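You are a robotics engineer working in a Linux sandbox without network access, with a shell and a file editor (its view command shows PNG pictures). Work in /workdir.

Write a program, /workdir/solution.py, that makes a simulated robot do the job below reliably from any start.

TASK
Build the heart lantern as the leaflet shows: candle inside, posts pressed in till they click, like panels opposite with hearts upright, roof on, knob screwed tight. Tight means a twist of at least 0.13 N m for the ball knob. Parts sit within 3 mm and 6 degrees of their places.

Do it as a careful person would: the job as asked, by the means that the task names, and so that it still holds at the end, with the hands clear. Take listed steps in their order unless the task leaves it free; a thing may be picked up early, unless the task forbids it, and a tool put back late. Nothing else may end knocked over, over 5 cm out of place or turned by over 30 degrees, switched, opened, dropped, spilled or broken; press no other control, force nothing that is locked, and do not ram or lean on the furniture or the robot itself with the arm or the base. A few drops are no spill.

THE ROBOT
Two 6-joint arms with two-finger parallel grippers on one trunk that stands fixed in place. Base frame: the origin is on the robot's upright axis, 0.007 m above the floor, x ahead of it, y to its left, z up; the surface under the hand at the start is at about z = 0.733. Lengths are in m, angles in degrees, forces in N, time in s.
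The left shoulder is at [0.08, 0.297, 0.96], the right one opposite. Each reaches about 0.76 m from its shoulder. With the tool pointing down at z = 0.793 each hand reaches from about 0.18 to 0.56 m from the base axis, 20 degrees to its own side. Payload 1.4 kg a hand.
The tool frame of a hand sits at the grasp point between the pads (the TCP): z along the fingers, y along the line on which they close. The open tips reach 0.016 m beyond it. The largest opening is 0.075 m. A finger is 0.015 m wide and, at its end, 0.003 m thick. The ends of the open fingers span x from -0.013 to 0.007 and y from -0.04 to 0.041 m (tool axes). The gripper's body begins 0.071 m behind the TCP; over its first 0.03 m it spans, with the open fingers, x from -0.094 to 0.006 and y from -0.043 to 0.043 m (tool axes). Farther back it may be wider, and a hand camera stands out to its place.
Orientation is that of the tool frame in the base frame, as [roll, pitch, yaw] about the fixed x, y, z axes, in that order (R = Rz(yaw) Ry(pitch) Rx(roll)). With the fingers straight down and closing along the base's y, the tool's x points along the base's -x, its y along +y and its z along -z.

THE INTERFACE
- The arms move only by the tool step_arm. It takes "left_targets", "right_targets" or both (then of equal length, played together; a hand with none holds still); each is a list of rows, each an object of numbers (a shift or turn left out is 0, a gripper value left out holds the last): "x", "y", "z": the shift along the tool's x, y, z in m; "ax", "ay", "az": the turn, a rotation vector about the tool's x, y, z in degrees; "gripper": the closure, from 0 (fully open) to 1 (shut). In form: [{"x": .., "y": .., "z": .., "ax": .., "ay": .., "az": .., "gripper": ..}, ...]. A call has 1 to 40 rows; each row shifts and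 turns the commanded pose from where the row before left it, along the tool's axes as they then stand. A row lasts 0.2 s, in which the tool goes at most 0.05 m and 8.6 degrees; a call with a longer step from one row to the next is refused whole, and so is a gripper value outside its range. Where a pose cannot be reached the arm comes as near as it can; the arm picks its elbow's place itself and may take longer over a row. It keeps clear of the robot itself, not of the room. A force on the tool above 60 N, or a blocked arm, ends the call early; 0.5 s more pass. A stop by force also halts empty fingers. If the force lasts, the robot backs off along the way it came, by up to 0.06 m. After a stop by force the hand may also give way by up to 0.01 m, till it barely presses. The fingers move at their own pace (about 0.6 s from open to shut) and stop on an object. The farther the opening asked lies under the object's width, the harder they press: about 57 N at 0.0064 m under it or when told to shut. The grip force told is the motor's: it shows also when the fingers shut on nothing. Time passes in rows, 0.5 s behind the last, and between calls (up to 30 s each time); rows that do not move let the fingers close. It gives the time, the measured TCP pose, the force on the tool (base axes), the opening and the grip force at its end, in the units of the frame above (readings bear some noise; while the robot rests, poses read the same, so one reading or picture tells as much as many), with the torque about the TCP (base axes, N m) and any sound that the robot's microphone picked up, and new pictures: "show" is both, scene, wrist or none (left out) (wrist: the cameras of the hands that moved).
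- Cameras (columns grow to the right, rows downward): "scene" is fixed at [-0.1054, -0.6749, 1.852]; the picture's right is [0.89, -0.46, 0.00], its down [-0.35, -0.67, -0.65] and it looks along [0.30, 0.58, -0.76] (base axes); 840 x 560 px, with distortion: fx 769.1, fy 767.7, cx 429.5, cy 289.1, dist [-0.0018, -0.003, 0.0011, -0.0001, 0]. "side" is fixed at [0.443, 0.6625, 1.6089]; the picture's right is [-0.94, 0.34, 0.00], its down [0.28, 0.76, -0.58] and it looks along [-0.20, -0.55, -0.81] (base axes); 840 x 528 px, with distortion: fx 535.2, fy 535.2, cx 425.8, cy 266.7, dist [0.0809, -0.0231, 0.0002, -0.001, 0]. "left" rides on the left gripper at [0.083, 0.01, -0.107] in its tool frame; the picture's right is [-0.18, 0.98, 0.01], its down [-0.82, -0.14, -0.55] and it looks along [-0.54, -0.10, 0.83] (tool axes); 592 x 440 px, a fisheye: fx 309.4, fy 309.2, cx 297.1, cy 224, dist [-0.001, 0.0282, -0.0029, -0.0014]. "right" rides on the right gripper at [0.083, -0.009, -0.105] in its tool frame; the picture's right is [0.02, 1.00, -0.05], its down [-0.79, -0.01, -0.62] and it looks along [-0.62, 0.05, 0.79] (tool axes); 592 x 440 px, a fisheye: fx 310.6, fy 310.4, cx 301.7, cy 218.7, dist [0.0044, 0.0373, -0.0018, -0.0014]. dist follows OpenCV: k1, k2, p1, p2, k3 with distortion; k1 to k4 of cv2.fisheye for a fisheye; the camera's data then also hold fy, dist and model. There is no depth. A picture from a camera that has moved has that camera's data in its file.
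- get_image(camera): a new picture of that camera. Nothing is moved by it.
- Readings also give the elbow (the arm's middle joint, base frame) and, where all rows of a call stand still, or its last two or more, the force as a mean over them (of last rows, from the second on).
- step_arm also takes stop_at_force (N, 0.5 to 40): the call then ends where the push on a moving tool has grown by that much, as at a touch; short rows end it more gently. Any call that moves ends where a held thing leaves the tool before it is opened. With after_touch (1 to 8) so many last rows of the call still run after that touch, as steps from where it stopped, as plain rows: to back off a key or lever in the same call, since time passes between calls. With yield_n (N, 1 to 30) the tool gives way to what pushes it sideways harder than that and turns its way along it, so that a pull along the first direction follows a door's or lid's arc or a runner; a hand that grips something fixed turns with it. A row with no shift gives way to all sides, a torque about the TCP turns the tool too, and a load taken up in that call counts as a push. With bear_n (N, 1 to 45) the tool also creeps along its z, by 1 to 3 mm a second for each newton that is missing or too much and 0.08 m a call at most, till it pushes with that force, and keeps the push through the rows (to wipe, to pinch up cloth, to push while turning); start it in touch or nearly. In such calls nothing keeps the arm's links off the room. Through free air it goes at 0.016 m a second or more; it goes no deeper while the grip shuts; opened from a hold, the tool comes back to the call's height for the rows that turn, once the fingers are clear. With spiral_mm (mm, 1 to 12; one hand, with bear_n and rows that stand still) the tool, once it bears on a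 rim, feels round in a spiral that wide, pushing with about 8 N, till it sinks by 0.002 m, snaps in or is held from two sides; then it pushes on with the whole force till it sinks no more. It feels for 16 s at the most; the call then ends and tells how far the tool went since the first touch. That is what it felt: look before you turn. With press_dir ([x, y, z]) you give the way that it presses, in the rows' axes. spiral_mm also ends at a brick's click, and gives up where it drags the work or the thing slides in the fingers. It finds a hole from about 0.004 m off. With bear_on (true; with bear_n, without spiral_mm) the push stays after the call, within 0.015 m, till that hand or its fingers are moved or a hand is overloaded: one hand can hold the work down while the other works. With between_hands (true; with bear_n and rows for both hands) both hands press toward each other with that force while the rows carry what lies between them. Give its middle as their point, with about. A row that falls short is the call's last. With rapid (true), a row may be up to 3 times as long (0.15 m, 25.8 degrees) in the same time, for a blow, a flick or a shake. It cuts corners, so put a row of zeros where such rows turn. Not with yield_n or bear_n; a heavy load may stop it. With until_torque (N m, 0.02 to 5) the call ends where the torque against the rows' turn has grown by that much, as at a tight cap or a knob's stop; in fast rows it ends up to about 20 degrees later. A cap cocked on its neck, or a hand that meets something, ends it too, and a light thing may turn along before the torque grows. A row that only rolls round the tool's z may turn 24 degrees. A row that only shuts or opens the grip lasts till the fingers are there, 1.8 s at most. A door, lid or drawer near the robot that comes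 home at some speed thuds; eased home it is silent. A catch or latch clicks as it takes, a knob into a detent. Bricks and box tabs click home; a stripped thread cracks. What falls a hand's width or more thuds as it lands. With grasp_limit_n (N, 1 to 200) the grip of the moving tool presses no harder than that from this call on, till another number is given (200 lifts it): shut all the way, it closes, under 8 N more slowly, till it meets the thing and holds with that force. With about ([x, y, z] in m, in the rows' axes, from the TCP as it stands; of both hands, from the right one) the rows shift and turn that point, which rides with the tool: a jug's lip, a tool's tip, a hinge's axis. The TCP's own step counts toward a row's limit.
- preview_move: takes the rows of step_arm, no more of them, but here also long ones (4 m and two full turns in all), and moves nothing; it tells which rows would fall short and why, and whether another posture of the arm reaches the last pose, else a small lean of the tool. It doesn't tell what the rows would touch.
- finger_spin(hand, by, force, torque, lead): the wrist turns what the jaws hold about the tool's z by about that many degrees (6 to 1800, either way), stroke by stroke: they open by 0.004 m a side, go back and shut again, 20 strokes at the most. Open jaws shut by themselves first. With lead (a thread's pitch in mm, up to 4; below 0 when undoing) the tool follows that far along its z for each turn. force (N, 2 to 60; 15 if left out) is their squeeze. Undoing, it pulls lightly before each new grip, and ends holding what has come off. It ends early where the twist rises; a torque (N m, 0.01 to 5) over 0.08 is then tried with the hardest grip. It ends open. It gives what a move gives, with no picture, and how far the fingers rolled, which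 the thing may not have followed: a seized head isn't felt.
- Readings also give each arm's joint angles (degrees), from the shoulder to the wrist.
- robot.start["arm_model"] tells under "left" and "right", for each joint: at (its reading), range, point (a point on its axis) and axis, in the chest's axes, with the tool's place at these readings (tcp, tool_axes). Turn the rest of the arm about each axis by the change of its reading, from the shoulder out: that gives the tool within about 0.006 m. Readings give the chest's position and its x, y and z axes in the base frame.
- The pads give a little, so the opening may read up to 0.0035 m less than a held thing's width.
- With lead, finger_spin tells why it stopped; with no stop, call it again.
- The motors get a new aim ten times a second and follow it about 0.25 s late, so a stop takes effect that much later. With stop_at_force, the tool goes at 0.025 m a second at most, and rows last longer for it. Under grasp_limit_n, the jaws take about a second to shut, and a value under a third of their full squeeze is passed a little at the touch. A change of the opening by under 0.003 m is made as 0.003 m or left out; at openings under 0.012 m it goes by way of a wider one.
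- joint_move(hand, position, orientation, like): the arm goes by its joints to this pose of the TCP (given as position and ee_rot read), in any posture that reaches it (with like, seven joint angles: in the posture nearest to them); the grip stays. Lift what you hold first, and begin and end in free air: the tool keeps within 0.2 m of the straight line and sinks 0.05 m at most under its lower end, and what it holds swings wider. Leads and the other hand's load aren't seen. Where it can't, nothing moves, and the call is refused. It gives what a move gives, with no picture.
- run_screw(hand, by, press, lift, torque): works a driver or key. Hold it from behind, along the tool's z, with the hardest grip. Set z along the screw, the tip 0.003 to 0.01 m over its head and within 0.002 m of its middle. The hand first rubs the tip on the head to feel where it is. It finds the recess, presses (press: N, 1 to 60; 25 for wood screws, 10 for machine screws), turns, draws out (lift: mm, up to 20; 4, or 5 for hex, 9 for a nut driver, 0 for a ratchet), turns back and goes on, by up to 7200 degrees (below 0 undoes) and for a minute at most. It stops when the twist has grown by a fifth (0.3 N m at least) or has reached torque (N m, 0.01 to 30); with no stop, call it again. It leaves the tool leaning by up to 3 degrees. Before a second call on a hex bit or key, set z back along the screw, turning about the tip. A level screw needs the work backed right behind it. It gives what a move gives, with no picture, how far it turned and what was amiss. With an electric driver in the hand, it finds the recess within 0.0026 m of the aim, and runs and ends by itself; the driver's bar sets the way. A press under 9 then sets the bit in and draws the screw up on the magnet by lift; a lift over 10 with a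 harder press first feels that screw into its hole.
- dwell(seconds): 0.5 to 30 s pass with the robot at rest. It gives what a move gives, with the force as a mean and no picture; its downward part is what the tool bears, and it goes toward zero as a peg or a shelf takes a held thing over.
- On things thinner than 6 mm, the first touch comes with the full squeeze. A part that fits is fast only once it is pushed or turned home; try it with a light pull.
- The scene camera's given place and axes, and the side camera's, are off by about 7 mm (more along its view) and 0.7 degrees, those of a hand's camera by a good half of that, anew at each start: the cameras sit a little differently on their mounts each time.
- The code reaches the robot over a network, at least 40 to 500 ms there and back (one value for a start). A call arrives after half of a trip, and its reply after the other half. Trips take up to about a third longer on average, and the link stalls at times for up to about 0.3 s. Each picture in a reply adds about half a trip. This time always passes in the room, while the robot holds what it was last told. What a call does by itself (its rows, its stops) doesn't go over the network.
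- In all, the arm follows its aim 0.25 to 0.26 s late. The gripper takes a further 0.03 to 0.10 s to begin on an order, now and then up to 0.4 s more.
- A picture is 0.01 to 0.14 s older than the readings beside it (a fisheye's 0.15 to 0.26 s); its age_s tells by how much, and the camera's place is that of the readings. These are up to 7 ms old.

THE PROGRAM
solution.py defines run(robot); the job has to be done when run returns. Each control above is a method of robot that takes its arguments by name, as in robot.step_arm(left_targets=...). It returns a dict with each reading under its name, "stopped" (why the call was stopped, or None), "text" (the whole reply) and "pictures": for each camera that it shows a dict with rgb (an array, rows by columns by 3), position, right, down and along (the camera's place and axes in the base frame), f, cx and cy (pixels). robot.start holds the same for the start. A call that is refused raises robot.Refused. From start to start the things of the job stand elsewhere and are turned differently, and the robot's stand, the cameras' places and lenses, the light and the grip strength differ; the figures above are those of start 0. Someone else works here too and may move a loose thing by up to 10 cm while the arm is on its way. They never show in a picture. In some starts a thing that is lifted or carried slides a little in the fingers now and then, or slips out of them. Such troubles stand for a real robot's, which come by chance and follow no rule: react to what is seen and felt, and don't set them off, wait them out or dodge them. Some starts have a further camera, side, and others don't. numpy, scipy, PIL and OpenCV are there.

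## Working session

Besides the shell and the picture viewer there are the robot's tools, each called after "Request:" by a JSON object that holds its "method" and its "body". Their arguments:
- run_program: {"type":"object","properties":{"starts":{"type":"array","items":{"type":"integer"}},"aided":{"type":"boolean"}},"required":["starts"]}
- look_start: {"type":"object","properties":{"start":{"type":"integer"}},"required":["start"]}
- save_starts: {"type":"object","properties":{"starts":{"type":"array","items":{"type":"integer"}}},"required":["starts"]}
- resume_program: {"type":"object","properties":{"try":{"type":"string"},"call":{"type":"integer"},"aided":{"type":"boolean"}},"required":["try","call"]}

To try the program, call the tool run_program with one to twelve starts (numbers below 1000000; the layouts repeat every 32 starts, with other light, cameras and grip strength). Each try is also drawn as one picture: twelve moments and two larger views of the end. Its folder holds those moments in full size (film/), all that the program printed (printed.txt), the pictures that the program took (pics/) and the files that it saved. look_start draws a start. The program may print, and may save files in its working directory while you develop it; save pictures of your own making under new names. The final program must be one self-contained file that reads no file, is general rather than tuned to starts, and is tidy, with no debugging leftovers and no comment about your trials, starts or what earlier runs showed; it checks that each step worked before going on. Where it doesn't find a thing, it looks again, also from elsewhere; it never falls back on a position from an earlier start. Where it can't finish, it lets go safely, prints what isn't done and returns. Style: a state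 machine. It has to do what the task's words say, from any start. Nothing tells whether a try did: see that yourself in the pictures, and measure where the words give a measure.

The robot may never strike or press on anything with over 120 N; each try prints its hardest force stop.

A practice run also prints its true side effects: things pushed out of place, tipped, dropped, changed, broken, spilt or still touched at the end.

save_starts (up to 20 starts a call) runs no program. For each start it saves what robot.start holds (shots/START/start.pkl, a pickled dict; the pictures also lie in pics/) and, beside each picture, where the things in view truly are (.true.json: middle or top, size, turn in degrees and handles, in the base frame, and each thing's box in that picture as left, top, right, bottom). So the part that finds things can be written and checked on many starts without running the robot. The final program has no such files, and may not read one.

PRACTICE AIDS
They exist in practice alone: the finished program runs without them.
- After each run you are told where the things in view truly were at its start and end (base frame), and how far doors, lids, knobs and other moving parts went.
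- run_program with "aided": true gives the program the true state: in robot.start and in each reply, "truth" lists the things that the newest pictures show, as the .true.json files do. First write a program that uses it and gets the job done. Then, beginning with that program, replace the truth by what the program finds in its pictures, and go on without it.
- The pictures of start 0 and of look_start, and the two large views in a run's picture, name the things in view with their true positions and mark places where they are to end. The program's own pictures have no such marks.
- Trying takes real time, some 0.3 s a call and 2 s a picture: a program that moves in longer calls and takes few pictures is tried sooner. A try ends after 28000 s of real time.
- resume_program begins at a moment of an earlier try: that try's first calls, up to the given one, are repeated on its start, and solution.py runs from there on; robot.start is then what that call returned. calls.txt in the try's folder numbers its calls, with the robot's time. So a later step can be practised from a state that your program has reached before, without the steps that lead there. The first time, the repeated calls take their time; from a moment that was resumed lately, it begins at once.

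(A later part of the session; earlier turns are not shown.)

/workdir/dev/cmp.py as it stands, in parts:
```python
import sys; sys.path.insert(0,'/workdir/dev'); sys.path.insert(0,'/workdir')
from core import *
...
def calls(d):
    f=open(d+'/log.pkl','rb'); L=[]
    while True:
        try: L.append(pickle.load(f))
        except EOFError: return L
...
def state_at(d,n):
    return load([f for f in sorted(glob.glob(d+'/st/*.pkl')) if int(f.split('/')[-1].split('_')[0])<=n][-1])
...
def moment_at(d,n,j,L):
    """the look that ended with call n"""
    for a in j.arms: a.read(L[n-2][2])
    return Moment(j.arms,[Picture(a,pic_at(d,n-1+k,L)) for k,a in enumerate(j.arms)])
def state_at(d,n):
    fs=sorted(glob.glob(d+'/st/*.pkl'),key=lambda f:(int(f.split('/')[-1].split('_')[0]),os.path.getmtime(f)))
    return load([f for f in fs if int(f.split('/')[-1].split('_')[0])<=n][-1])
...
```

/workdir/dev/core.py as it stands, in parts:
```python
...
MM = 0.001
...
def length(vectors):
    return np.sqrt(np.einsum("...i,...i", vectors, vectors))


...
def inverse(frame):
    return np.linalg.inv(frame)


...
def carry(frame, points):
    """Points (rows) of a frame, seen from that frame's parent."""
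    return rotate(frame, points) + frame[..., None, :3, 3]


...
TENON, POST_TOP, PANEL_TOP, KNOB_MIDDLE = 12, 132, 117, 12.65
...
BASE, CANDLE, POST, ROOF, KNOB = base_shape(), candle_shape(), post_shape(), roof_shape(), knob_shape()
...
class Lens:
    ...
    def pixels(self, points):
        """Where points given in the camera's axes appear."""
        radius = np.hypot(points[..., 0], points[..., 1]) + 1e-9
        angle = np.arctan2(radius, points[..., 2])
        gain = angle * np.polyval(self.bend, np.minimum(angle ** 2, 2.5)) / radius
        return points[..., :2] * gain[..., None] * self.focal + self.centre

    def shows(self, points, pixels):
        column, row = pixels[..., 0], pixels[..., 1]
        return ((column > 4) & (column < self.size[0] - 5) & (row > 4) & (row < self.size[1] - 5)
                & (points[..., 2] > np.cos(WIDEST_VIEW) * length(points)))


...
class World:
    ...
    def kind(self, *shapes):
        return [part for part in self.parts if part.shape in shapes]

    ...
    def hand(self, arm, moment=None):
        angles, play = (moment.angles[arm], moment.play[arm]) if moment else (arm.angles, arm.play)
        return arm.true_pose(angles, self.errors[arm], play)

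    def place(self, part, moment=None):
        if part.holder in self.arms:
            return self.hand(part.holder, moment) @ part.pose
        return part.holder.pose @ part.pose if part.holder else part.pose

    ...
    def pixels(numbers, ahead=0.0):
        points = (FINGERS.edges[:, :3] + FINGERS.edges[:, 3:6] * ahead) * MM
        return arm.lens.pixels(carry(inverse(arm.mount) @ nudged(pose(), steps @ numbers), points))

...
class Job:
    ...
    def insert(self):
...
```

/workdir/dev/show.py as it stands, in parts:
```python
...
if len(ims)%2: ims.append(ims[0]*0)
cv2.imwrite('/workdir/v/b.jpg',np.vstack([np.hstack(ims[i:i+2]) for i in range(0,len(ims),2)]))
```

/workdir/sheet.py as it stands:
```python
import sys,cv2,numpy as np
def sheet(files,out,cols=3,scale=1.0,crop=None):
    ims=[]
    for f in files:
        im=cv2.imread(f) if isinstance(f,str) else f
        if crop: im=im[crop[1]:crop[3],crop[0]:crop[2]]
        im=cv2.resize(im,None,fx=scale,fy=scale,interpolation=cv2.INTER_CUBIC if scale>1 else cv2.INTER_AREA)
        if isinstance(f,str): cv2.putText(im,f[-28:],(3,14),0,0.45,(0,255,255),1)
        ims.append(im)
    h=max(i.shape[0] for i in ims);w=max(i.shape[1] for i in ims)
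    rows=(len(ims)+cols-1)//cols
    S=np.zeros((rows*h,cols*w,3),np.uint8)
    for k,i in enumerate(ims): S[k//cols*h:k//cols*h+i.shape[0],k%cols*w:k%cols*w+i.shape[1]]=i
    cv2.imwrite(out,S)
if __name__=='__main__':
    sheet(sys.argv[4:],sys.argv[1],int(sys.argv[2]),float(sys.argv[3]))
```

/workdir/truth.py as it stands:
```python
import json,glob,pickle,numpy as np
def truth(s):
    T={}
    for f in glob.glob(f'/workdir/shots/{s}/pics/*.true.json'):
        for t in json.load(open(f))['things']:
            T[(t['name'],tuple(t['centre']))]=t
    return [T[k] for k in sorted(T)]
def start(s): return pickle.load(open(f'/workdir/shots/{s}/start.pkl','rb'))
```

Request:
{"method": "run_program", "body": {"starts": [1008,1009,1010,1011,1012,1013,1014,1015,1016,1017,1018,1019]}}

```text
start 1008: the program ran to its end; ended at 1831 s after 1121 calls; force stops 0; side effects: none; picture: runs/033_start1008/film.png
truly, at the start (base frame, m): lantern base middle [0.445, 0.034, 0.773], turned -156.0 degrees; flameless candle middle [0.301, -0.034, 0.798], turned 109.0 degrees; lantern panel middle [0.361, 0.24, 0.823], turned -86.0 degrees; lantern panel middle [0.446, 0.242, 0.823], turned 97.0 degrees; lantern panel middle [0.521, 0.25, 0.823], turned -86.0 degrees; lantern panel middle [0.414, 0.243, 0.823], turned 94.0 degrees; lantern roof middle [0.422, -0.311, 0.793], turned -46.0 degrees; lantern post middle [0.616, -0.332, 0.831], turned -75.0 degrees; lantern post middle [0.608, -0.274, 0.831], turned 7.0 degrees; lantern post middle [0.599, -0.216, 0.831], turned -178.0 degrees; lantern post middle [0.59, -0.158, 0.831], turned 8.0 degrees; ball knob middle [0.558, 0.036, 0.771], turned -99.0 degrees; lantern project board middle [0.439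, -0.002, 0.754], turned -80.0 degrees; panel rack middle [0.441, 0.245, 0.772], turned -176.0 degrees; post rack middle [0.603, -0.245, 0.768], turned 99.0 degrees
truly, at the end (base frame, m): lantern base middle [0.413, 0.062, 0.773], turned 180.0 degrees; flameless candle middle [0.413, 0.063, 0.821], turned 113.0 degrees; lantern panel middle [0.413, 0.111, 0.838], turned 0.0 degrees; lantern panel middle [0.364, 0.063, 0.838], turned 90.0 degrees; lantern panel middle [0.462, 0.061, 0.838], turned -90.0 degrees; lantern panel middle [0.413, 0.014, 0.838], turned 180.0 degrees; lantern roof middle [0.412, 0.061, 0.924], turned -91.0 degrees; lantern post middle [0.462, 0.111, 0.834], turned 0.0 degrees; lantern post middle [0.461, 0.013, 0.834], turned 0.0 degrees; lantern post middle [0.364, 0.014, 0.834], turned 180.0 degrees; lantern post middle [0.364, 0.111, 0.834], turned 90.0 degrees; ball knob middle [0.412, 0.061, 0.963], turned -140.0 degrees; panel rack middle [0.441, 0.245, 0.772], turned -176.0 degrees

start 1009: the program ran to its end; ended at 1547 s after 953 calls; force stops 0; side effects: none; picture: runs/033_start1009/film.png
truly, at the start (base frame, m): lantern base middle [0.509, -0.046, 0.755], turned -51.0 degrees; flameless candle middle [0.314, 0.16, 0.779], turned 111.0 degrees; lantern panel middle [0.541, 0.224, 0.804], turned 113.0 degrees; lantern panel middle [0.471, 0.202, 0.804], turned 118.0 degrees; lantern panel middle [0.394, 0.161, 0.804], turned 113.0 degrees; lantern panel middle [0.443, 0.182, 0.804], turned 113.0 degrees; lantern roof middle [0.412, -0.387, 0.775], turned -158.0 degrees; lantern post middle [0.558, -0.354, 0.812], turned 10.0 degrees; lantern post middle [0.554, -0.296, 0.812], turned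 0.0 degrees; lantern post middle [0.551, -0.238, 0.812], turned 90.0 degrees; lantern post middle [0.547, -0.181, 0.812], turned -86.0 degrees; ball knob middle [0.376, -0.111, 0.753], turned 4.0 degrees; lantern project board middle [0.447, -0.039, 0.735], turned -88.0 degrees; post rack middle [0.553, -0.267, 0.75], turned 94.0 degrees; panel rack middle [0.468, 0.192, 0.753], turned -157.0 degrees
truly, at the end (base frame, m): lantern base middle [0.365, 0.007, 0.755], turned -90.0 degrees; flameless candle middle [0.365, 0.007, 0.803], turned -125.0 degrees; lantern panel middle [0.413, 0.007, 0.82], turned 90.0 degrees; lantern panel middle [0.365, -0.041, 0.82], turned -180.0 degrees; lantern panel middle [0.364, 0.055, 0.82], turned -180.0 degrees; lantern panel middle [0.317, 0.007, 0.82], turned 90.0 degrees; lantern roof middle [0.365, 0.007, 0.904], turned 179.0 degrees; lantern post middle [0.414, -0.042, 0.815], turned 0.0 degrees; lantern post middle [0.317, -0.042, 0.815], turned 0.0 degrees; lantern post middle [0.413, 0.055, 0.815], turned 90.0 degrees; lantern post middle [0.317, 0.055, 0.815], turned 0.0 degrees; ball knob middle [0.365, 0.007, 0.943], turned 111.0 degrees; panel rack middle [0.466, 0.192, 0.753], turned -157.0 degrees; post rack middle [0.552, -0.268, 0.75], turned 94.0 degrees

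start 1010: the program ran to its end; ended at 1380 s after 821 calls; force stops 0; side effects: none; picture: runs/033_start1010/film.png
truly, at the start (base frame, m): lantern base middle [0.3, -0.198, 0.757], turned 96.0 degrees; flameless candle middle [0.535, 0.034, 0.781], turned 132.0 degrees; lantern panel middle [0.414, 0.145, 0.805], turned -166.0 degrees; lantern panel middle [0.427, 0.095, 0.805], turned -166.0 degrees; lantern panel middle [0.452, -0.005, 0.805], turned -166.0 degrees; lantern panel middle [0.428, 0.069, 0.805], turned -162.0 degrees; lantern roof middle [0.283, -0.374, 0.777], turned 169.0 degrees; lantern post middle [0.439, -0.471, 0.813], turned -100.0 degrees; lantern post middle [0.449, -0.416, 0.813], turned 77.0 degrees; lantern post middle [0.459, -0.36, 0.813], turned -100.0 degrees; lantern post middle [0.469, -0.305, 0.813], turned 176.0 degrees; ball knob middle [0.526, -0.183, 0.756], turned -53.0 degrees; post rack middle [0.454, -0.388, 0.753], turned 80.0 degrees; lantern project board middle [0.379, -0.15, 0.739], turned -99.0 degrees; panel rack middle [0.433, 0.07, 0.756], turned -76.0 degrees
truly, at the end (base frame, m): lantern base middle [0.297, -0.193, 0.757], turned 87.0 degrees; flameless candle middle [0.297, -0.194, 0.804], turned 102.0 degrees; lantern panel middle [0.251, -0.19, 0.82], turned 87.0 degrees; lantern panel middle [0.299, -0.146, 0.82], turned 177.0 degrees; lantern panel middle [0.294, -0.24, 0.82], turned 177.0 degrees; lantern panel middle [0.344, -0.196, 0.82], turned -93.0 degrees; lantern roof middle [0.297, -0.193, 0.902], turned 86.0 degrees; lantern post middle [0.248, -0.237, 0.816], turned 176.0 degrees; lantern post middle [0.253, -0.144, 0.816], turned -93.0 degrees;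 lantern post middle [0.342, -0.242, 0.816], turned 177.0 degrees; lantern post middle [0.346, -0.149, 0.816], turned 176.0 degrees; ball knob middle [0.297, -0.193, 0.939], turned 127.0 degrees; post rack middle [0.453, -0.387, 0.753], turned 80.0 degrees; lantern project board middle [0.379, -0.15, 0.739], turned -99.0 degrees
Setback the left arm fell short of its aim

start 1011: the program ran to its end; ended at 1445 s after 846 calls; force stops 0; side effects: none; picture: runs/033_start1011/film.png
truly, at the start (base frame, m): lantern base middle [0.399, 0.131, 0.766], turned 117.0 degrees; flameless candle middle [0.367, 0.502, 0.794], turned -169.0 degrees; lantern panel middle [0.343, 0.376, 0.821], turned -74.0 degrees; lantern panel middle [0.399, 0.392, 0.821], turned -74.0 degrees; lantern panel middle [0.513, 0.424, 0.821], turned -74.0 degrees; lantern panel middle [0.456, 0.408, 0.821], turned -74.0 degrees; lantern roof middle [0.381, -0.125, 0.788], turned 92.0 degrees; lantern post middle [0.575, -0.18, 0.83], turned 89.0 degrees; lantern post middle [0.574, -0.116, 0.83], turned -89.0 degrees; lantern post middle [0.572, -0.052, 0.83], turned -95.0 degrees; lantern post middle [0.571, 0.013, 0.83], turned -91.0 degrees; ball knob middle [0.276, 0.076, 0.765], turned -26.0 degrees; lantern project board middle [0.435, 0.14, 0.745], turned -83.0 degrees; panel rack middle [0.428, 0.4, 0.765], turned 16.0 degrees; post rack middle [0.573, -0.084, 0.761], turned 91.0 degrees; pink t-shirt middle [0.553, -0.689, 0.769], its own corners (two of the hem, then the upper outer ends) [[0.489, -0.678, 0.742], [0.526, -0.762, 0.742], [0.559, -0.785, 0.742], [0.501, -0.612, 0.742]], the middle of its top edge [0.654, -0.7, 0.743], 20% lying open
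truly, at the end (base frame, m): lantern base middle [0.396, 0.128, 0.766], turned 116.0 degrees; flameless candle middle [0.397, 0.128, 0.819], turned 161.0 degrees; lantern panel middle [0.373, 0.176, 0.838], turned -153.0 degrees; lantern panel middle [0.443, 0.152, 0.838], turned 116.0 degrees; lantern panel middle [0.348, 0.105, 0.838], turned 116.0 degrees; lantern panel middle [0.419, 0.08, 0.838], turned -154.0 degrees; lantern roof middle [0.396, 0.128, 0.932], turned -155.0 degrees; lantern post middle [0.325, 0.152, 0.833], turned 115.0 degrees; lantern post middle [0.372, 0.056, 0.833], turned -64.0 degrees; lantern post middle [0.468, 0.104, 0.833], turned -64.0 degrees; lantern post middle [0.421, 0.2, 0.833], turned -64.0 degrees; ball knob middle [0.396, 0.128, 0.975], turned 175.0 degrees; panel rack middle [0.427, 0.399, 0.765], turned 16.0 degrees; lantern project board middle [0.434, 0.14, 0.745], turned -83.0 degrees

start 1012: the program ran to its end; ended at 1819 s after 1039 calls; force stops 0; side effects: none; picture: runs/033_start1012/film.png
truly, at the start (base frame, m): lantern base middle [0.327, 0.129, 0.768], turned 167.0 degrees; flameless candle middle [0.211, 0.221, 0.795], turned -162.0 degrees; lantern panel middle [0.294, 0.34, 0.821], turned -95.0 degrees; lantern panel middle [0.334, 0.336, 0.821], turned -95.0 degrees; lantern panel middle [0.432, 0.332, 0.821], turned -95.0 degrees; lantern panel middle [0.391, 0.331, 0.821], turned -95.0 degrees; lantern roof middle [0.346, -0.216, 0.79], turned -175.0 degrees; lantern post middle [0.539, -0.214, 0.83], turned -172.0 degrees; lantern post middle [0.533, -0.152, 0.83], turned -85.0 degrees; lantern post middle [0.527, -0.09, 0.83], turned -91.0 degrees; lantern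 post middle [0.522, -0.028, 0.83], turned -91.0 degrees; ball knob middle [0.269, -0.049, 0.767], turned 10.0 degrees; lantern project board middle [0.377, 0.106, 0.748], turned -76.0 degrees; panel rack middle [0.362, 0.333, 0.767], turned -5.0 degrees; post rack middle [0.53, -0.121, 0.763], turned 95.0 degrees; lantern leaflet middle [0.685, 0.193, 0.872], turned -83.0 degrees
truly, at the end (base frame, m): lantern base middle [0.329, 0.132, 0.768], turned 165.0 degrees; flameless candle middle [0.328, 0.132, 0.82], turned -86.0 degrees; lantern panel middle [0.316, 0.083, 0.838], turned 165.0 degrees; lantern panel middle [0.279, 0.145, 0.838], turned 75.0 degrees; lantern panel middle [0.379, 0.119, 0.838], turned -105.0 degrees; lantern panel middle [0.342, 0.183, 0.838], turned 165.0 degrees; lantern roof middle [0.329, 0.132, 0.928], turned 164.0 degrees; lantern post middle [0.366, 0.069, 0.833], turned -105.0 degrees; lantern post middle [0.266, 0.095, 0.833], turned -104.0 degrees; lantern post middle [0.392, 0.169, 0.833], turned -15.0 degrees; lantern post middle [0.292, 0.195, 0.833], turned -15.0 degrees; ball knob middle [0.329, 0.132, 0.97], turned -51.0 degrees; panel rack middle [0.363, 0.334, 0.767], turned -5.0 degrees; lantern project board middle [0.378, 0.106, 0.748], turned -76.0 degrees

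start 1013: the program ran to its end; ended at 1790 s after 1025 calls; force stops 0; side effects: none; picture: runs/033_start1013/film.png
truly, at the start (base frame, m): lantern base middle [0.477, 0.107, 0.755], turned 102.0 degrees; flameless candle middle [0.465, 0.463, 0.78], turned 66.0 degrees; lantern panel middle [0.446, 0.288, 0.806], turned -97.0 degrees; lantern panel middle [0.411, 0.282, 0.806], turned -95.0 degrees; lantern panel middle [0.281, 0.307, 0.806], turned -96.0 degrees; lantern panel middle [0.336, 0.301, 0.806], turned -97.0 degrees; lantern roof middle [0.328, -0.194, 0.775], turned 98.0 degrees; lantern post middle [0.549, -0.258, 0.814], turned -94.0 degrees; lantern post middle [0.546, -0.197, 0.814], turned -172.0 degrees; lantern post middle [0.544, -0.137, 0.814], turned 98.0 degrees; lantern post middle [0.542, -0.077, 0.814], turned -88.0 degrees; ball knob middle [0.442, -0.192, 0.753], turned 77.0 degrees; lantern project board middle [0.387, 0.07, 0.735], turned -79.0 degrees; panel rack middle [0.364, 0.297, 0.753], turned -7.0 degrees; post rack middle [0.545, -0.167, 0.75], turned 92.0 degrees
truly, at the end (base frame, m): lantern base middle [0.343, 0.061, 0.755], turned 90.0 degrees; flameless candle middle [0.343, 0.061, 0.804], turned 52.0 degrees; lantern panel middle [0.394, 0.061, 0.822], turned 90.0 degrees; lantern panel middle [0.342, 0.011, 0.822], turned -180.0 degrees; lantern panel middle [0.343, 0.111, 0.822], turned 180.0 degrees; lantern panel middle [0.293, 0.062, 0.822], turned 90.0 degrees; lantern roof middle [0.344, 0.061, 0.91], turned 178.0 degrees; lantern post middle [0.293, 0.011, 0.817], turned -91.0 degrees; lantern post middle [0.294, 0.112, 0.817], turned -91.0 degrees; lantern post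 middle [0.393, 0.01, 0.817], turned 89.0 degrees; lantern post middle [0.394, 0.111, 0.817], turned -1.0 degrees; ball knob middle [0.344, 0.061, 0.95], turned 16.0 degrees; panel rack middle [0.364, 0.298, 0.753], turned -7.0 degrees
Setback the knob is not where it was

start 1014: the program ran to its end; ended at 1320 s after 774 calls; force stops 0; side effects: none; picture: runs/033_start1014/film.png
truly, at the start (base frame, m): lantern base middle [0.278, 0.1, 0.772], turned -175.0 degrees; flameless candle middle [0.411, 0.386, 0.797], turned -22.0 degrees; lantern panel middle [0.431, 0.188, 0.822], turned 18.0 degrees; lantern panel middle [0.398, 0.296, 0.822], turned -169.0 degrees; lantern panel middle [0.406, 0.263, 0.822], turned 16.0 degrees; lantern panel middle [0.421, 0.211, 0.822], turned -164.0 degrees; lantern roof middle [0.316, -0.283, 0.792], turned -84.0 degrees; lantern post middle [0.471, -0.163, 0.83], turned -94.0 degrees; lantern post middle [0.46, -0.221, 0.83], turned 86.0 degrees; lantern post middle [0.449, -0.278, 0.83], turned 79.0 degrees; lantern post middle [0.438, -0.336, 0.83], turned 84.0 degrees; ball knob middle [0.339, -0.105, 0.771], turned 46.0 degrees; panel rack middle [0.414, 0.237, 0.771], turned -74.0 degrees; lantern project board middle [0.372, 0.001, 0.753], turned -93.0 degrees; post rack middle [0.455, -0.249, 0.767], turned -101.0 degrees; lantern leaflet middle [0.709, -0.04, 0.871], turned -101.0 degrees
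truly, at the end (base frame, m): lantern base middle [0.279, 0.101, 0.772], turned -176.0 degrees; flameless candle middle [0.28, 0.1, 0.821], turned -7.0 degrees; lantern panel middle [0.283, 0.052, 0.838], turned 4.0 degrees; lantern panel middle [0.23, 0.097, 0.838], turned 94.0 degrees; lantern panel middle [0.328, 0.105, 0.838], turned -85.0 degrees; lantern panel middle [0.275, 0.15, 0.838], turned -176.0 degrees; lantern roof middle [0.28, 0.102, 0.924], turned 4.0 degrees; lantern post middle [0.324, 0.153, 0.833], turned -86.0 degrees; lantern post middle [0.234, 0.048, 0.833], turned 94.0 degrees; lantern post middle [0.227, 0.146, 0.833], turned 95.0 degrees; lantern post middle [0.332, 0.056, 0.833], turned 4.0 degrees; ball knob middle [0.28, 0.102, 0.963], turned -63.0 degrees; panel rack middle [0.414, 0.237, 0.771], turned -74.0 degrees; post rack middle [0.454, -0.25, 0.767], turned -101.0 degrees

start 1015: the program ran to its end; ended at 1671 s after 932 calls; force stops 0; side effects: none; picture: runs/033_start1015/film.png
truly, at the start (base frame, m): lantern base middle [0.482, -0.082, 0.77], turned 7.0 degrees; flameless candle middle [0.537, 0.105, 0.796], turned 130.0 degrees; lantern panel middle [0.466, 0.27, 0.822], turned -16.0 degrees; lantern panel middle [0.457, 0.237, 0.822], turned 165.0 degrees; lantern panel middle [0.421, 0.107, 0.822], turned 165.0 degrees; lantern panel middle [0.436, 0.161, 0.822], turned 164.0 degrees; lantern roof middle [0.318, -0.374, 0.791], turned 77.0 degrees; lantern post middle [0.522, -0.398, 0.831], turned -77.0 degrees; lantern post middle [0.508, -0.338, 0.831], turned -161.0 degrees; lantern post middle [0.495, -0.278, 0.831], turned -167.0 degrees; lantern post middle [0.481,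 -0.218, 0.831], turned -71.0 degrees; ball knob middle [0.633, -0.303, 0.759], turned 22.0 degrees; post rack middle [0.501, -0.308, 0.765], turned 103.0 degrees; panel rack middle [0.443, 0.189, 0.769], turned 74.0 degrees; lantern project board middle [0.417, -0.051, 0.75], turned -91.0 degrees
truly, at the end (base frame, m): lantern base middle [0.334, -0.046, 0.77], turned 0.0 degrees; flameless candle middle [0.334, -0.046, 0.821], turned 176.0 degrees; lantern panel middle [0.385, -0.045, 0.839], turned -90.0 degrees; lantern panel middle [0.334, -0.098, 0.839], turned -180.0 degrees; lantern panel middle [0.333, 0.006, 0.839], turned -179.0 degrees; lantern panel middle [0.283, -0.045, 0.839], turned 90.0 degrees; lantern roof middle [0.335, -0.045, 0.929], turned 0.0 degrees; lantern post middle [0.386, -0.097, 0.834], turned -90.0 degrees; lantern post middle [0.283, -0.098, 0.834], turned -179.0 degrees; lantern post middle [0.282, 0.005, 0.834], turned -90.0 degrees; lantern post middle [0.385, 0.006, 0.834], turned -90.0 degrees; ball knob middle [0.512, -0.021, 0.768], turned 73.0 degrees; post rack middle [0.501, -0.308, 0.765], turned 103.0 degrees; panel rack middle [0.443, 0.188, 0.769], turned 74.0 degrees
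Setback the knob does not go in
Setback the knob does not go in
Setback the knob does not go in
Setback the knob does not go in
Setback the knob does not go in
Setback the right arm finds no free way
Not done: the knob is not in its place.

start 1016: the program ran to its end; ended at 1454 s after 853 calls; force stops 0; side effects: none; picture: runs/033_start1016/film.png
truly, at the start (base frame, m): lantern base middle [0.399, 0.176, 0.766], turned -6.0 degrees; flameless candle middle [0.559, 0.335, 0.789], turned -101.0 degrees; lantern panel middle [0.335, 0.343, 0.813], turned -81.0 degrees; lantern panel middle [0.386, 0.351, 0.813], turned -81.0 degrees; lantern panel middle [0.486, 0.366, 0.813], turned -81.0 degrees; lantern panel middle [0.436, 0.358, 0.813], turned -81.0 degrees; lantern roof middle [0.408, -0.043, 0.785], turned -27.0 degrees; lantern post middle [0.542, -0.179, 0.821], turned 79.0 degrees; lantern post middle [0.547, -0.123, 0.821], turned 1.0 degrees; lantern post middle [0.552, -0.068, 0.821], turned -89.0 degrees; lantern post middle [0.557, -0.013, 0.821], turned 1.0 degrees; ball knob middle [0.641, -0.085, 0.755], turned 86.0 degrees; panel rack middle [0.411, 0.355, 0.764], turned 9.0 degrees; post rack middle [0.55, -0.096, 0.761], turned 85.0 degrees
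truly, at the end (base frame, m): lantern base middle [0.399, 0.176, 0.766], turned -12.0 degrees; flameless candle middle [0.399, 0.175, 0.811], turned -141.0 degrees; lantern panel middle [0.353, 0.185, 0.828], turned 78.0 degrees; lantern panel middle [0.408, 0.221, 0.828], turned 168.0 degrees; lantern panel middle [0.388, 0.13, 0.828], turned 168.0 degrees; lantern panel middle [0.444, 0.165, 0.828], turned 78.0 degrees; lantern roof middle [0.399, 0.176, 0.909], turned 77.0 degrees; lantern post middle [0.434, 0.12, 0.823], turned 168.0 degrees; lantern post middle [0.343, 0.14, 0.823], turned 78.0 degrees; lantern post middle [0.363, 0.231, 0.823], turned -12.0 degrees; lantern post middle [0.454, 0.211, 0.823], turned -12.0 degrees; ball knob middle [0.399, 0.176, 0.946], turned 81.0 degrees; panel rack middle [0.41, 0.355, 0.764], turned 9.0 degrees; lantern project board middle [0.422, 0.134, 0.747], turned -81.0 degrees

start 1017: the program ran to its end; ended at 1287 s after 740 calls; force stops 0; side effects: none; picture: runs/033_start1017/film.png
truly, at the start (base frame, m): lantern base middle [0.317, -0.065, 0.755], turned -3.0 degrees; flameless candle middle [0.243, 0.091, 0.78], turned -107.0 degrees; lantern panel middle [0.397, 0.252, 0.805], turned -158.0 degrees; lantern panel middle [0.406, 0.197, 0.805], turned -159.0 degrees; lantern panel middle [0.409, 0.167, 0.805], turned -154.0 degrees; lantern panel middle [0.446, 0.096, 0.805], turned -159.0 degrees; lantern roof middle [0.232, -0.386, 0.775], turned 170.0 degrees; lantern post middle [0.402, -0.385, 0.814], turned 148.0 degrees; lantern post middle [0.428, -0.332, 0.814], turned -116.0 degrees; lantern post middle [0.453, -0.279, 0.814], turned -20.0 degrees; lantern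 post middle [0.479, -0.225, 0.814], turned 150.0 degrees; ball knob middle [0.493, 0.028, 0.753], turned 103.0 degrees; post rack middle [0.44, -0.305, 0.75], turned 64.0 degrees; panel rack middle [0.416, 0.171, 0.754], turned -69.0 degrees; lantern project board middle [0.355, -0.065, 0.735], turned -96.0 degrees
truly, at the end (base frame, m): lantern base middle [0.314, -0.063, 0.755], turned -9.0 degrees; flameless candle middle [0.314, -0.063, 0.804], turned -174.0 degrees; lantern panel middle [0.321, -0.014, 0.821], turned 171.0 degrees; lantern panel middle [0.265, -0.055, 0.821], turned 81.0 degrees; lantern panel middle [0.363, -0.069, 0.821], turned 81.0 degrees; lantern panel middle [0.306, -0.111, 0.821], turned 171.0 degrees; lantern roof middle [0.314, -0.063, 0.908], turned 170.0 degrees; lantern post middle [0.273, -0.006, 0.817], turned 172.0 degrees; lantern post middle [0.258, -0.104, 0.817], turned 172.0 degrees; lantern post middle [0.355, -0.119, 0.817], turned -99.0 degrees; lantern post middle [0.37, -0.021, 0.817], turned 81.0 degrees; ball knob middle [0.314, -0.063, 0.947], turned -35.0 degrees; post rack middle [0.44, -0.306, 0.75], turned 64.0 degrees; panel rack middle [0.416, 0.171, 0.754], turned -68.0 degrees

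start 1018: the program ran to its end; ended at 938 s after 497 calls; force stops 0; side effects: none; picture: runs/033_start1018/film.png
truly, at the start (base frame, m): lantern base middle [0.404, 0.092, 0.755], turned 102.0 degrees; flameless candle middle [0.345, 0.518, 0.779], turned 23.0 degrees; lantern panel middle [0.387, 0.451, 0.803], turned 15.0 degrees; lantern panel middle [0.395, 0.399, 0.803], turned -165.0 degrees; lantern panel middle [0.421, 0.3, 0.803], turned -165.0 degrees; lantern panel middle [0.398, 0.371, 0.803], turned -171.0 degrees; lantern roof middle [0.384, -0.123, 0.775], turned 100.0 degrees; lantern post middle [0.6, 0.031, 0.811], turned 89.0 degrees; lantern post middle [0.599, -0.025, 0.811], turned 89.0 degrees; lantern post middle [0.598, -0.081, 0.811], turned 95.0 degrees; lantern post middle [0.596, -0.137, 0.811], turned 175.0 degrees; ball knob middle [0.257, 0.247, 0.754], turned 54.0 degrees; panel rack middle [0.402, 0.374, 0.754], turned -75.0 degrees; lantern project board middle [0.43, 0.144, 0.736], turned -76.0 degrees
truly, at the end (base frame, m): lantern base middle [0.403, 0.091, 0.755], turned 102.0 degrees; flameless candle middle [0.404, 0.091, 0.802], turned 22.0 degrees; lantern panel middle [0.387, 0.451, 0.803], turned 15.0 degrees; lantern panel middle [0.395, 0.399, 0.803], turned -165.0 degrees; lantern panel middle [0.421, 0.3, 0.803], turned -165.0 degrees; lantern panel middle [0.398, 0.371, 0.803], turned -171.0 degrees; lantern roof middle [0.384, -0.123, 0.775], turned 100.0 degrees; lantern post middle [0.599, 0.031, 0.811], turned 88.0 degrees; lantern post middle [0.439, 0.147, 0.814], turned 101.0 degrees; lantern post middle [0.367, 0.036, 0.814], turned 102.0 degrees; lantern post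 middle [0.459, 0.055, 0.814], turned -168.0 degrees; ball knob middle [0.257, 0.247, 0.754], turned 54.0 degrees; panel rack middle [0.402, 0.374, 0.754], turned -75.0 degrees; lantern project board middle [0.43, 0.144, 0.736], turned -76.0 degrees
Setback no arm can bring the post to its place
Setback no arm can bring the post to its place
Setback no arm can bring the post to its place
Setback no arm can bring the post to its place
Setback no arm can bring the post to its place
Not done: the post is not in its place.
Not done: the pink panel is not in its place.
Not done: the grey panel is not in its place.
Not done: the pink panel is not in its place.
Not done: the grey panel is not in its place.
Not done: the roof is not in its place.
Not done: the knob is not in its place.

start 1019: the program ran to its end; ended at 1458 s after 718 calls; force stops 0; side effects: none; picture: runs/033_start1019/film.png
truly, at the start (base frame, m): lantern base middle [0.357, 0.105, 0.756], turned -79.0 degrees; flameless candle middle [0.214, 0.108, 0.779], turned 15.0 degrees; lantern panel middle [0.408, 0.344, 0.803], turned -108.0 degrees; lantern panel middle [0.457, 0.328, 0.803], turned -108.0 degrees; lantern panel middle [0.33, 0.363, 0.803], turned 67.0 degrees; lantern panel middle [0.36, 0.359, 0.803], turned 72.0 degrees; lantern roof middle [0.354, -0.181, 0.775], turned -20.0 degrees; lantern post middle [0.529, -0.214, 0.811], turned 103.0 degrees; lantern post middle [0.52, -0.159, 0.811], turned 4.0 degrees; lantern post middle [0.51, -0.105, 0.811], turned -80.0 degrees; lantern post middle [0.501, -0.05, 0.811], turned 94.0 degrees; ball knob middle [0.505, 0.061, 0.754], turned -91.0 degrees; lantern project board middle [0.369, 0.113, 0.737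], turned -82.0 degrees; panel rack middle [0.384, 0.352, 0.755], turned 162.0 degrees; lantern leaflet middle [0.678, 0.128, 0.862], turned -85.0 degrees; post rack middle [0.515, -0.132, 0.751], turned 100.0 degrees
truly, at the end (base frame, m): lantern base middle [0.355, 0.112, 0.756], turned -88.0 degrees; flameless candle middle [0.355, 0.112, 0.802], turned 42.0 degrees; lantern panel middle [0.401, 0.114, 0.818], turned 92.0 degrees; lantern panel middle [0.357, 0.067, 0.818], turned -178.0 degrees; lantern panel middle [0.354, 0.159, 0.818], turned 2.0 degrees; lantern panel middle [0.309, 0.11, 0.818], turned -88.0 degrees; lantern roof middle [0.355, 0.112, 0.899], turned -89.0 degrees; lantern post middle [0.403, 0.068, 0.814], turned 92.0 degrees; lantern post middle [0.311, 0.065, 0.814], turned 3.0 degrees; lantern post middle [0.307, 0.157, 0.814], turned 2.0 degrees; lantern post middle [0.4, 0.16, 0.814], turned 1.0 degrees; ball knob middle [0.355, 0.112, 0.935], turned -97.0 degrees; panel rack middle [0.383, 0.352, 0.755], turned 162.0 degrees; lantern project board middle [0.369, 0.113, 0.737], turned -82.0 degrees
```

```bash
cd /workdir; python3 dev/brief.py 033 70 | sed -e 's/<[0-9]* CONFIRM[^>]*>//g' | cut -c1-760
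```

```text
033_start1008  50 SURVEY 0.975 [('pink panel', np.float64(0.41))]|89:candL15.|125:postR30 <144 NOWAY left>.21N |171:palmL533 |208:postR30.18N |252:palmR539 |286:postR30..6N |330:palmL3036 |362:postR45.21N |406:palmL1033 |437:paneL25.|473:paneL45.|511:paneL20.|546:paneL30.|584:roofR35.|623:knobL30. <662 STROKE 0 75 20.0 -0.1540886824886996> <1121 FINISH 0> x30  9 8 14 20 15 35  [0.2 -0.01 6.88] base 0.4  [0.03 -0.2 0.73] base -0.2
033_start1009 |86:candL15.|122:postR20.15 |168:postR20.15 |209:postR20.15 |250:postR20.15 |295:paneL30.|332:paneL20.|369:paneL20..|410:paneL30.|448:roofR15.|488:knobR35. <525 STROKE 1 90 15.0 -0.15298960495403724> <953 FINISH 0> x27  8 18 15 17 16 23 38  [-0.06 0.02 7.35] base 0.1  [-0.12 -0.27 0.77] base -0.6
033_start1010  50 SURVEY 0.934 [('candle', np.float64(0.48))]|50:candL40 <63 REACH ["left hand out of reach, approached as far as the arm can: r> <63 SETBACK the left arm fell short of its aim> |119:candL50.|158:postR15.12 |198:postR15.9 |237:postR15.6 |275:postR15.9 |314:paneR25.|356:paneR20.|396:paneL40.|430:paneR35.|466:roofR15.|501:knobR15. <538 STROKE 1 150 10.0 -0.22571147209956283> <821 FINISH 0> x14  3 15 17 12 34  [-0.03 -0.07 6.17] base 6.5  [0.39 -0.03 0.92] base -2.4
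033_start1011 |50:candL15.|86:postR45.9 |126:postL45.6 |164:postR30.6 |203:postR35.3 |240:paneL25.|275:paneL20.|311:paneL15.|347:paneL35.|382:roofL25.|422:knobL20(-0.81). <459 STROKE 0 105 15.0 -0.2952580054402852> <846 FINISH 0> x23  7 13 21 27 42  [-0.04 -0.24 7.05] base 27.7  [-0.21 0.23 0.61] base 26.8
033_start1012  50 SURVEY 1.036 [('pink panel', np.float64(0.46)), ('pink panel', np.float64(0.44))]|50:candL15.|86:postR30.21N |131:palmL530 |161:postR35.21N |203:palmL527 |232:postR15 <249 NOWAY left>.21N |273:palmL530 |303:postR15.21N |345:palmL530 |375:paneL20.|411:paneL35(-1.23).|447:paneL30.|483:paneL15. SITS [1.29 -4.42 -0.1 -0.37 -1.04 -0.29]|518:paneL15.|553:roofR30 <570 NOWAY left>.|593:knobL30.. <637 STROKE 0 105 10.0 -0.339112715180073> <1039 FINISH 0> x23  5 15 7 45  [0.16 0.28 7.18] base 77.7  [-0.27 -0.15 0.71] base 76.8
033_start1013 |86:candL15.|124:postR30.18 |166:postR20.18 |214:postR20..21N |261:palmL527 |292:postR25.18 |339:paneL20.|377:paneL15.|413:paneL15.|448:paneL25.|483:roofR20.|518:knobL40 <524   look knob [0.4 0.33 0.07 12.] [-7. -9.6 2.5 0 0 0] al [0.63 0.08> <524 SETBACK the knob is not where it was> |581:knobL30. <620 STROKE 0 120 10.0 -0.32747359699236694> <1025 FINISH 0> x22  8 16 15 19 23 18 22 24 49  [0.23 -0.06 7.74] base 0.1  [0.1 0.06 0.75] base -0.9
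033_start1014  50 SURVEY 0.978 [('pink panel', np.float64(0.48))]|50:candL15.|87:postR30.18 |131:postR15(-3.06).18 |174:postR15.12 |214:postR15.12 |255:paneL15.|291:paneL15.|327:paneL15.|362:paneL15.|398:roofR20 <415 NOWAY left>.|433:knobL15. <472 STROKE 0 165 10.0 -0.15348467640516272> <774 FINISH 0> x14  9 5 11 5 12 24 21 36  [0.59 -0.11 6.5] base 5.8  [0.02 0.11 0.03] base 4.7
033_start1015 |84:candL20.|130:postR15.15 |170:postR15.18 |212:postR15.12 |252:postR15.15 |291:paneL45.|329:paneL25.|365:paneL25.|401:paneL40.|438:roofR15.|473:knobR25........ <535 SETBACK the knob does not go in> |567:knobR25........ <614 SETBACK the knob does not go in> |646:knobR25........ <692 SETBACK the knob does not go in> |724:knobR25........ <770 SETBACK the knob does not go in> |802:knobR25........ <848 SETBACK the knob does not go in>  <880 NOWAY right> <880 SETBACK the right arm finds no free way>  <932 FINISH 1>
033_start1016  50 SURVEY 0.929 [('candle', np.float64(0.37))]|50:candL15.|86:postL40.21N |128:palmL527 |157:postR40.18 |206:postR45.21N |253:palmL524 |280:postR25 <299 NOWAY left>.21N |325:palmL536 |357:paneL15.|393:paneL15.|428:paneL15.|464:paneL30.|501:roofL15.|538:knobR40relay(-1.29)|579:knobL15. <617 STROKE 0 180 10.0 -0.22077737585746313> <853 FINISH 0> x10  5 4 6 7 4 6 11 8 7 10 17 28 26 39  [-0.85 0.27 6.11] base -4.0  [-0.11 0.17 1.23] base -11.6
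033_start1017  50 SURVEY 0.986 [('pink panel', np.float64(0.49))]|50:candL15.|86:postR15.12 |126:postR15.15 |167:postR15.15 |209:postR15.12 |249:paneL35.|284:paneL20 <301 NOWAY right>.|320:paneR30.|356:paneL20..|397:roofR10.|432:knobR25. <469 STROKE 1 150 10.0 -0.247385538664894> <740 FINISH 0> x13  9 5 8 10 -2 11 20 14 36  [-0.02 0.09 5.99] base 87.1  [0.2 0.24 0.83] base 81.3
033_start1018 |50:candL15.|86:postR35.9 |126:postR45.9 |174:postR35.12  <215 SETBACK no arm can bring the post to its place>  <271 SETBACK no arm can bring the post to its place>  <327 SETBACK no arm can bring the post to its place>  <383 SETBACK no arm can bring the post to its place>  <439 SETBACK no arm can bring the post to its place>  <497 FINISH 7>
033_start1019  50 SURVEY 0.936 [('post', np.float64(0.46)), ('post', np.float64(0.43))]|50:candL5.|87:postL45.6 |127:postR15.9 |166:postR25.12 |205:postR25.6 |243:paneL15.|279:paneL15.|315:paneL15.|351:paneL15.|387:roofR30.|433:knobL15. <469 STROKE 0 180 10.0 -0.1843112360399628> <718 FINISH 0> x11  8 11 10 17 16 20 26 28 31 34  [0.51 0.52 5.35] base 12.1  [0.46 -0.26 0.17] base 1.1
```

```bash
cd /workdir && export OMP_NUM_THREADS=1 OPENBLAS_NUM_THREADS=1 && awk '$1>=473 && $1<=505 && /look/' runs/033_start1015/dbg.txt | cut -c1-110; cat > dev/crop.py <<'E'
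import sys; sys.path.insert(0,'/workdir/dev')
from cmp import *
def crops(d,ns,shape,half=.028,size=300,mid=KNOB_MIDDLE):
    L=calls(d); out=[]
    for n in ns:
        j=state_at(d,n); w=j.world; m=moment_at(d,n,j,L); p=w.kind(shape)[0]
        for pic in m.pictures:
            cam=w.hand(pic.arm,m)@pic.arm.mount; c=carry(inverse(cam)@w.place(p,m),(Z*mid*MM)[None]); uv=pic.lens.pixels(c)
            if pic.lens.shows(c,uv)[0] and length(c)[0]<.4:
                r=half/length(c)[0]*pic.lens.focal[0]; k=size/2/r
                im=cv2.warpAffine(pic.rgb[:,:,::-1],np.array([[k,0,size/2-k*uv[0,0]],[0,k,size/2-k*uv[0,1]]]),(size,size),flags=cv2.INTER_CUBIC)
                cv2.putText(im,f'{n}{pic.arm.name[0]} {length(c)[0]*1000:.0f}',(3,14),0,.5,(0,255,255),1); out.append(im)
    return out
def tile(ims,cols,f='/workdir/v/b.jpg'):
    ims=ims+[ims[0]*0]*(-len(ims)%cols); cv2.imwrite(f,np.vstack([np.hstack(ims[i:i+cols]) for i in range(0,len(ims),cols)]),[1,92])
E
```

```text
478   look knob [1. 0] [0.1 0.3 0.2 0 0 0] al [0.87 0.16] [0.93 0.12] 
484   look knob [1. 0] [-0.3 -0.1 0.1 0 0 0] al [0.87 0.17] [0.9 0] 
489   look knob [1. 0] [-0.4 0.2 0.1 0 0 0] al [0.87 0.16] [] 
494   look base [0.87 0] [-0.1 -0.7 0 0 0 -0.1] knob [0.98 0] [0.9 -0.1 2.3 0 0 0] al [0.71 0.15] [0.86 0] 
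498   look base [0.84 0.85 0.2 4.] [0 -0.1 0 0 0 0] knob [0.95 0] [-0.2 0 0.1 0 0 0] al [0.7 0.15] [0.82 0.24]
503   look base [0.85 0] [0 -0.1 0 0 0 0] knob [1. 0] [0 0 0.1 0 0 0] al [0.7 0.13] [0.81 0.13] 
```

```bash
cd /workdir && export OMP_NUM_THREADS=1 OPENBLAS_NUM_THREADS=1 && python3 - <<'E'
import sys; sys.path.insert(0,'/workdir/dev')
from crop import *
ims=crops('runs/033_start1015',[478,484,489,494,498],KNOB,size=260)
import re
for d in ('runs/033_start1016','runs/033_start1009'):
    ns=[int(l.split()[0]) for l in open(d+'/dbg.txt') if ' look ' in l and 'knob' in l and 'roof' not in l]
    ims+=crops(d,ns[:4],KNOB,size=260)
print(len(ims)); tile(ims[:15],5)
E
```

```text
16
```

View /workdir/v/b.jpg

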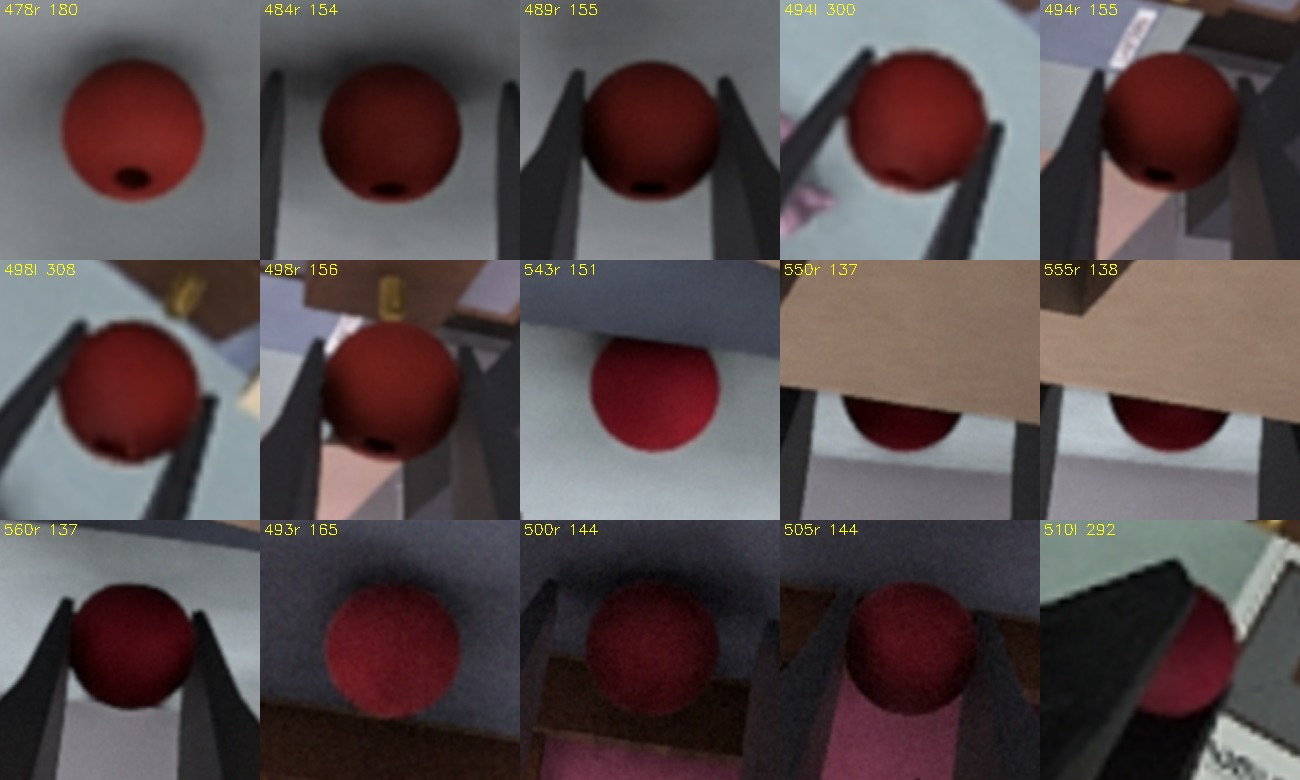

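```bash
cd /workdir
cat > dev/slides.py <<'E'
import glob,re,sys,numpy as np
for f in sorted(sum([glob.glob(f'/workdir/runs/{a}*/dbg.txt') for a in sys.argv[1:]],[])):
    st=''; out=[]
    for l in open(f):
        w=l.split()
        if len(w)>2 and w[1]=='STATE': st=w[2]
        if len(w)>2 and w[1]=='look' and st in('line_up','take','reach'):
            m=re.findall(r'([a-z ]+) \[[^\]]*\] \[([^\]]*)\]',l.split(' al ')[0])[-1]; v=np.array(m[1].split(),float)
            if np.linalg.norm(v[:3])>3.5 or np.linalg.norm(v[3:5])>2.5: out.append(f'{w[0]}:{st[:2]} {m[0].split()[-1]} [{m[1]}]')
    if out: print(f.split('/')[3],*out[:7])
E
python3 dev/slides.py 030 031 033 | cut -c1-330
```

```text
030_start0 387:ta post [-0.8 -0.9 14.1 0.6 -4.7 0.8] 392:li post [1.3 0.9 -12.9 -0.6 4.4 -0.6]
030_start1 1035:li panel [1.6 -0.5 6.3 0.4 -1.6 0.7]
030_start1000 118:ta candle [14.9 16.9 2.9 0.3 1.3 -1.2] 123:ta candle [-15.2 -13.4 -4.9 1.2 1.4 12.5]
030_start1002 243:ta post [-2. 0.1 2.9 -0.4 0.5 -1.8] 632:re knob [4.2 0 1. 0 0 0]
030_start1003 308:re post [-13.3 -3. -3.9 -0.6 -0.2 -54.9] 403:re post [-14.4 4.9 1.4 1. -0.6 28.] 718:li roof [4.7 0.2 4.9 -0.1 2.3 -0.2]
030_start4 222:li post [0.6 0.4 4.3 -0.3 -1. -0.6] 300:ta post [6. 0.1 11.4 0 0.5 -0.2] 492:ta panel [-6.7 -0.7 5.9 0.2 -1.7 -0.3] 497:li panel [6.8 0.3 -6. 0 1.7 0]
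031_start1001 185:ta post [-1.5 -2.2 -3.7 0.6 -1.1 -10.1] 368:ta post [-3. -2.1 -2.8 -0.6 1.5 -11.8] 377:ta post [-1.5 -2.8 -3.3 0.6 -1.5 -6.5] 386:ta post [2.4 0.9 -3.7 -0.6 -0.7 6.2]
031_start1004 136:ta post [5.4 0.1 7.5 -0.3 0.1 -0.6] 398:re panel [3.4 1.5 0.2 0 -3.3 0]
031_start1006 439:li roof [1.1 0 6. 0.1 -0.7 0]
031_start4 363:li panel [2.2 0 6.9 0 -1.9 0] 400:li panel [-0.3 -1. 4.6 0.6 -1.2 0.6]
031_start5 441:ta knob [0.9 -1.2 -5.1 0 0 0] 464:ta knob [2.3 -0.1 -4. 0 0 0]
033_start1008 463:li panel [0.4 -0.1 6.4 0.1 -1.5 -0.1] 569:li panel [1.9 -0.3 7.7 0.1 -1.3 0] 628:re knob [-3.4 49.5 0.2 0 0 0]
033_start1013 524:re knob [-7. -9.6 2.5 0 0 0]
033_start1019 109:li post [0.9 0.7 -5.8 0.2 1. 0.5] 264:li panel [-1.9 -0.6 5.4 0.3 -1.8 0.2]
```

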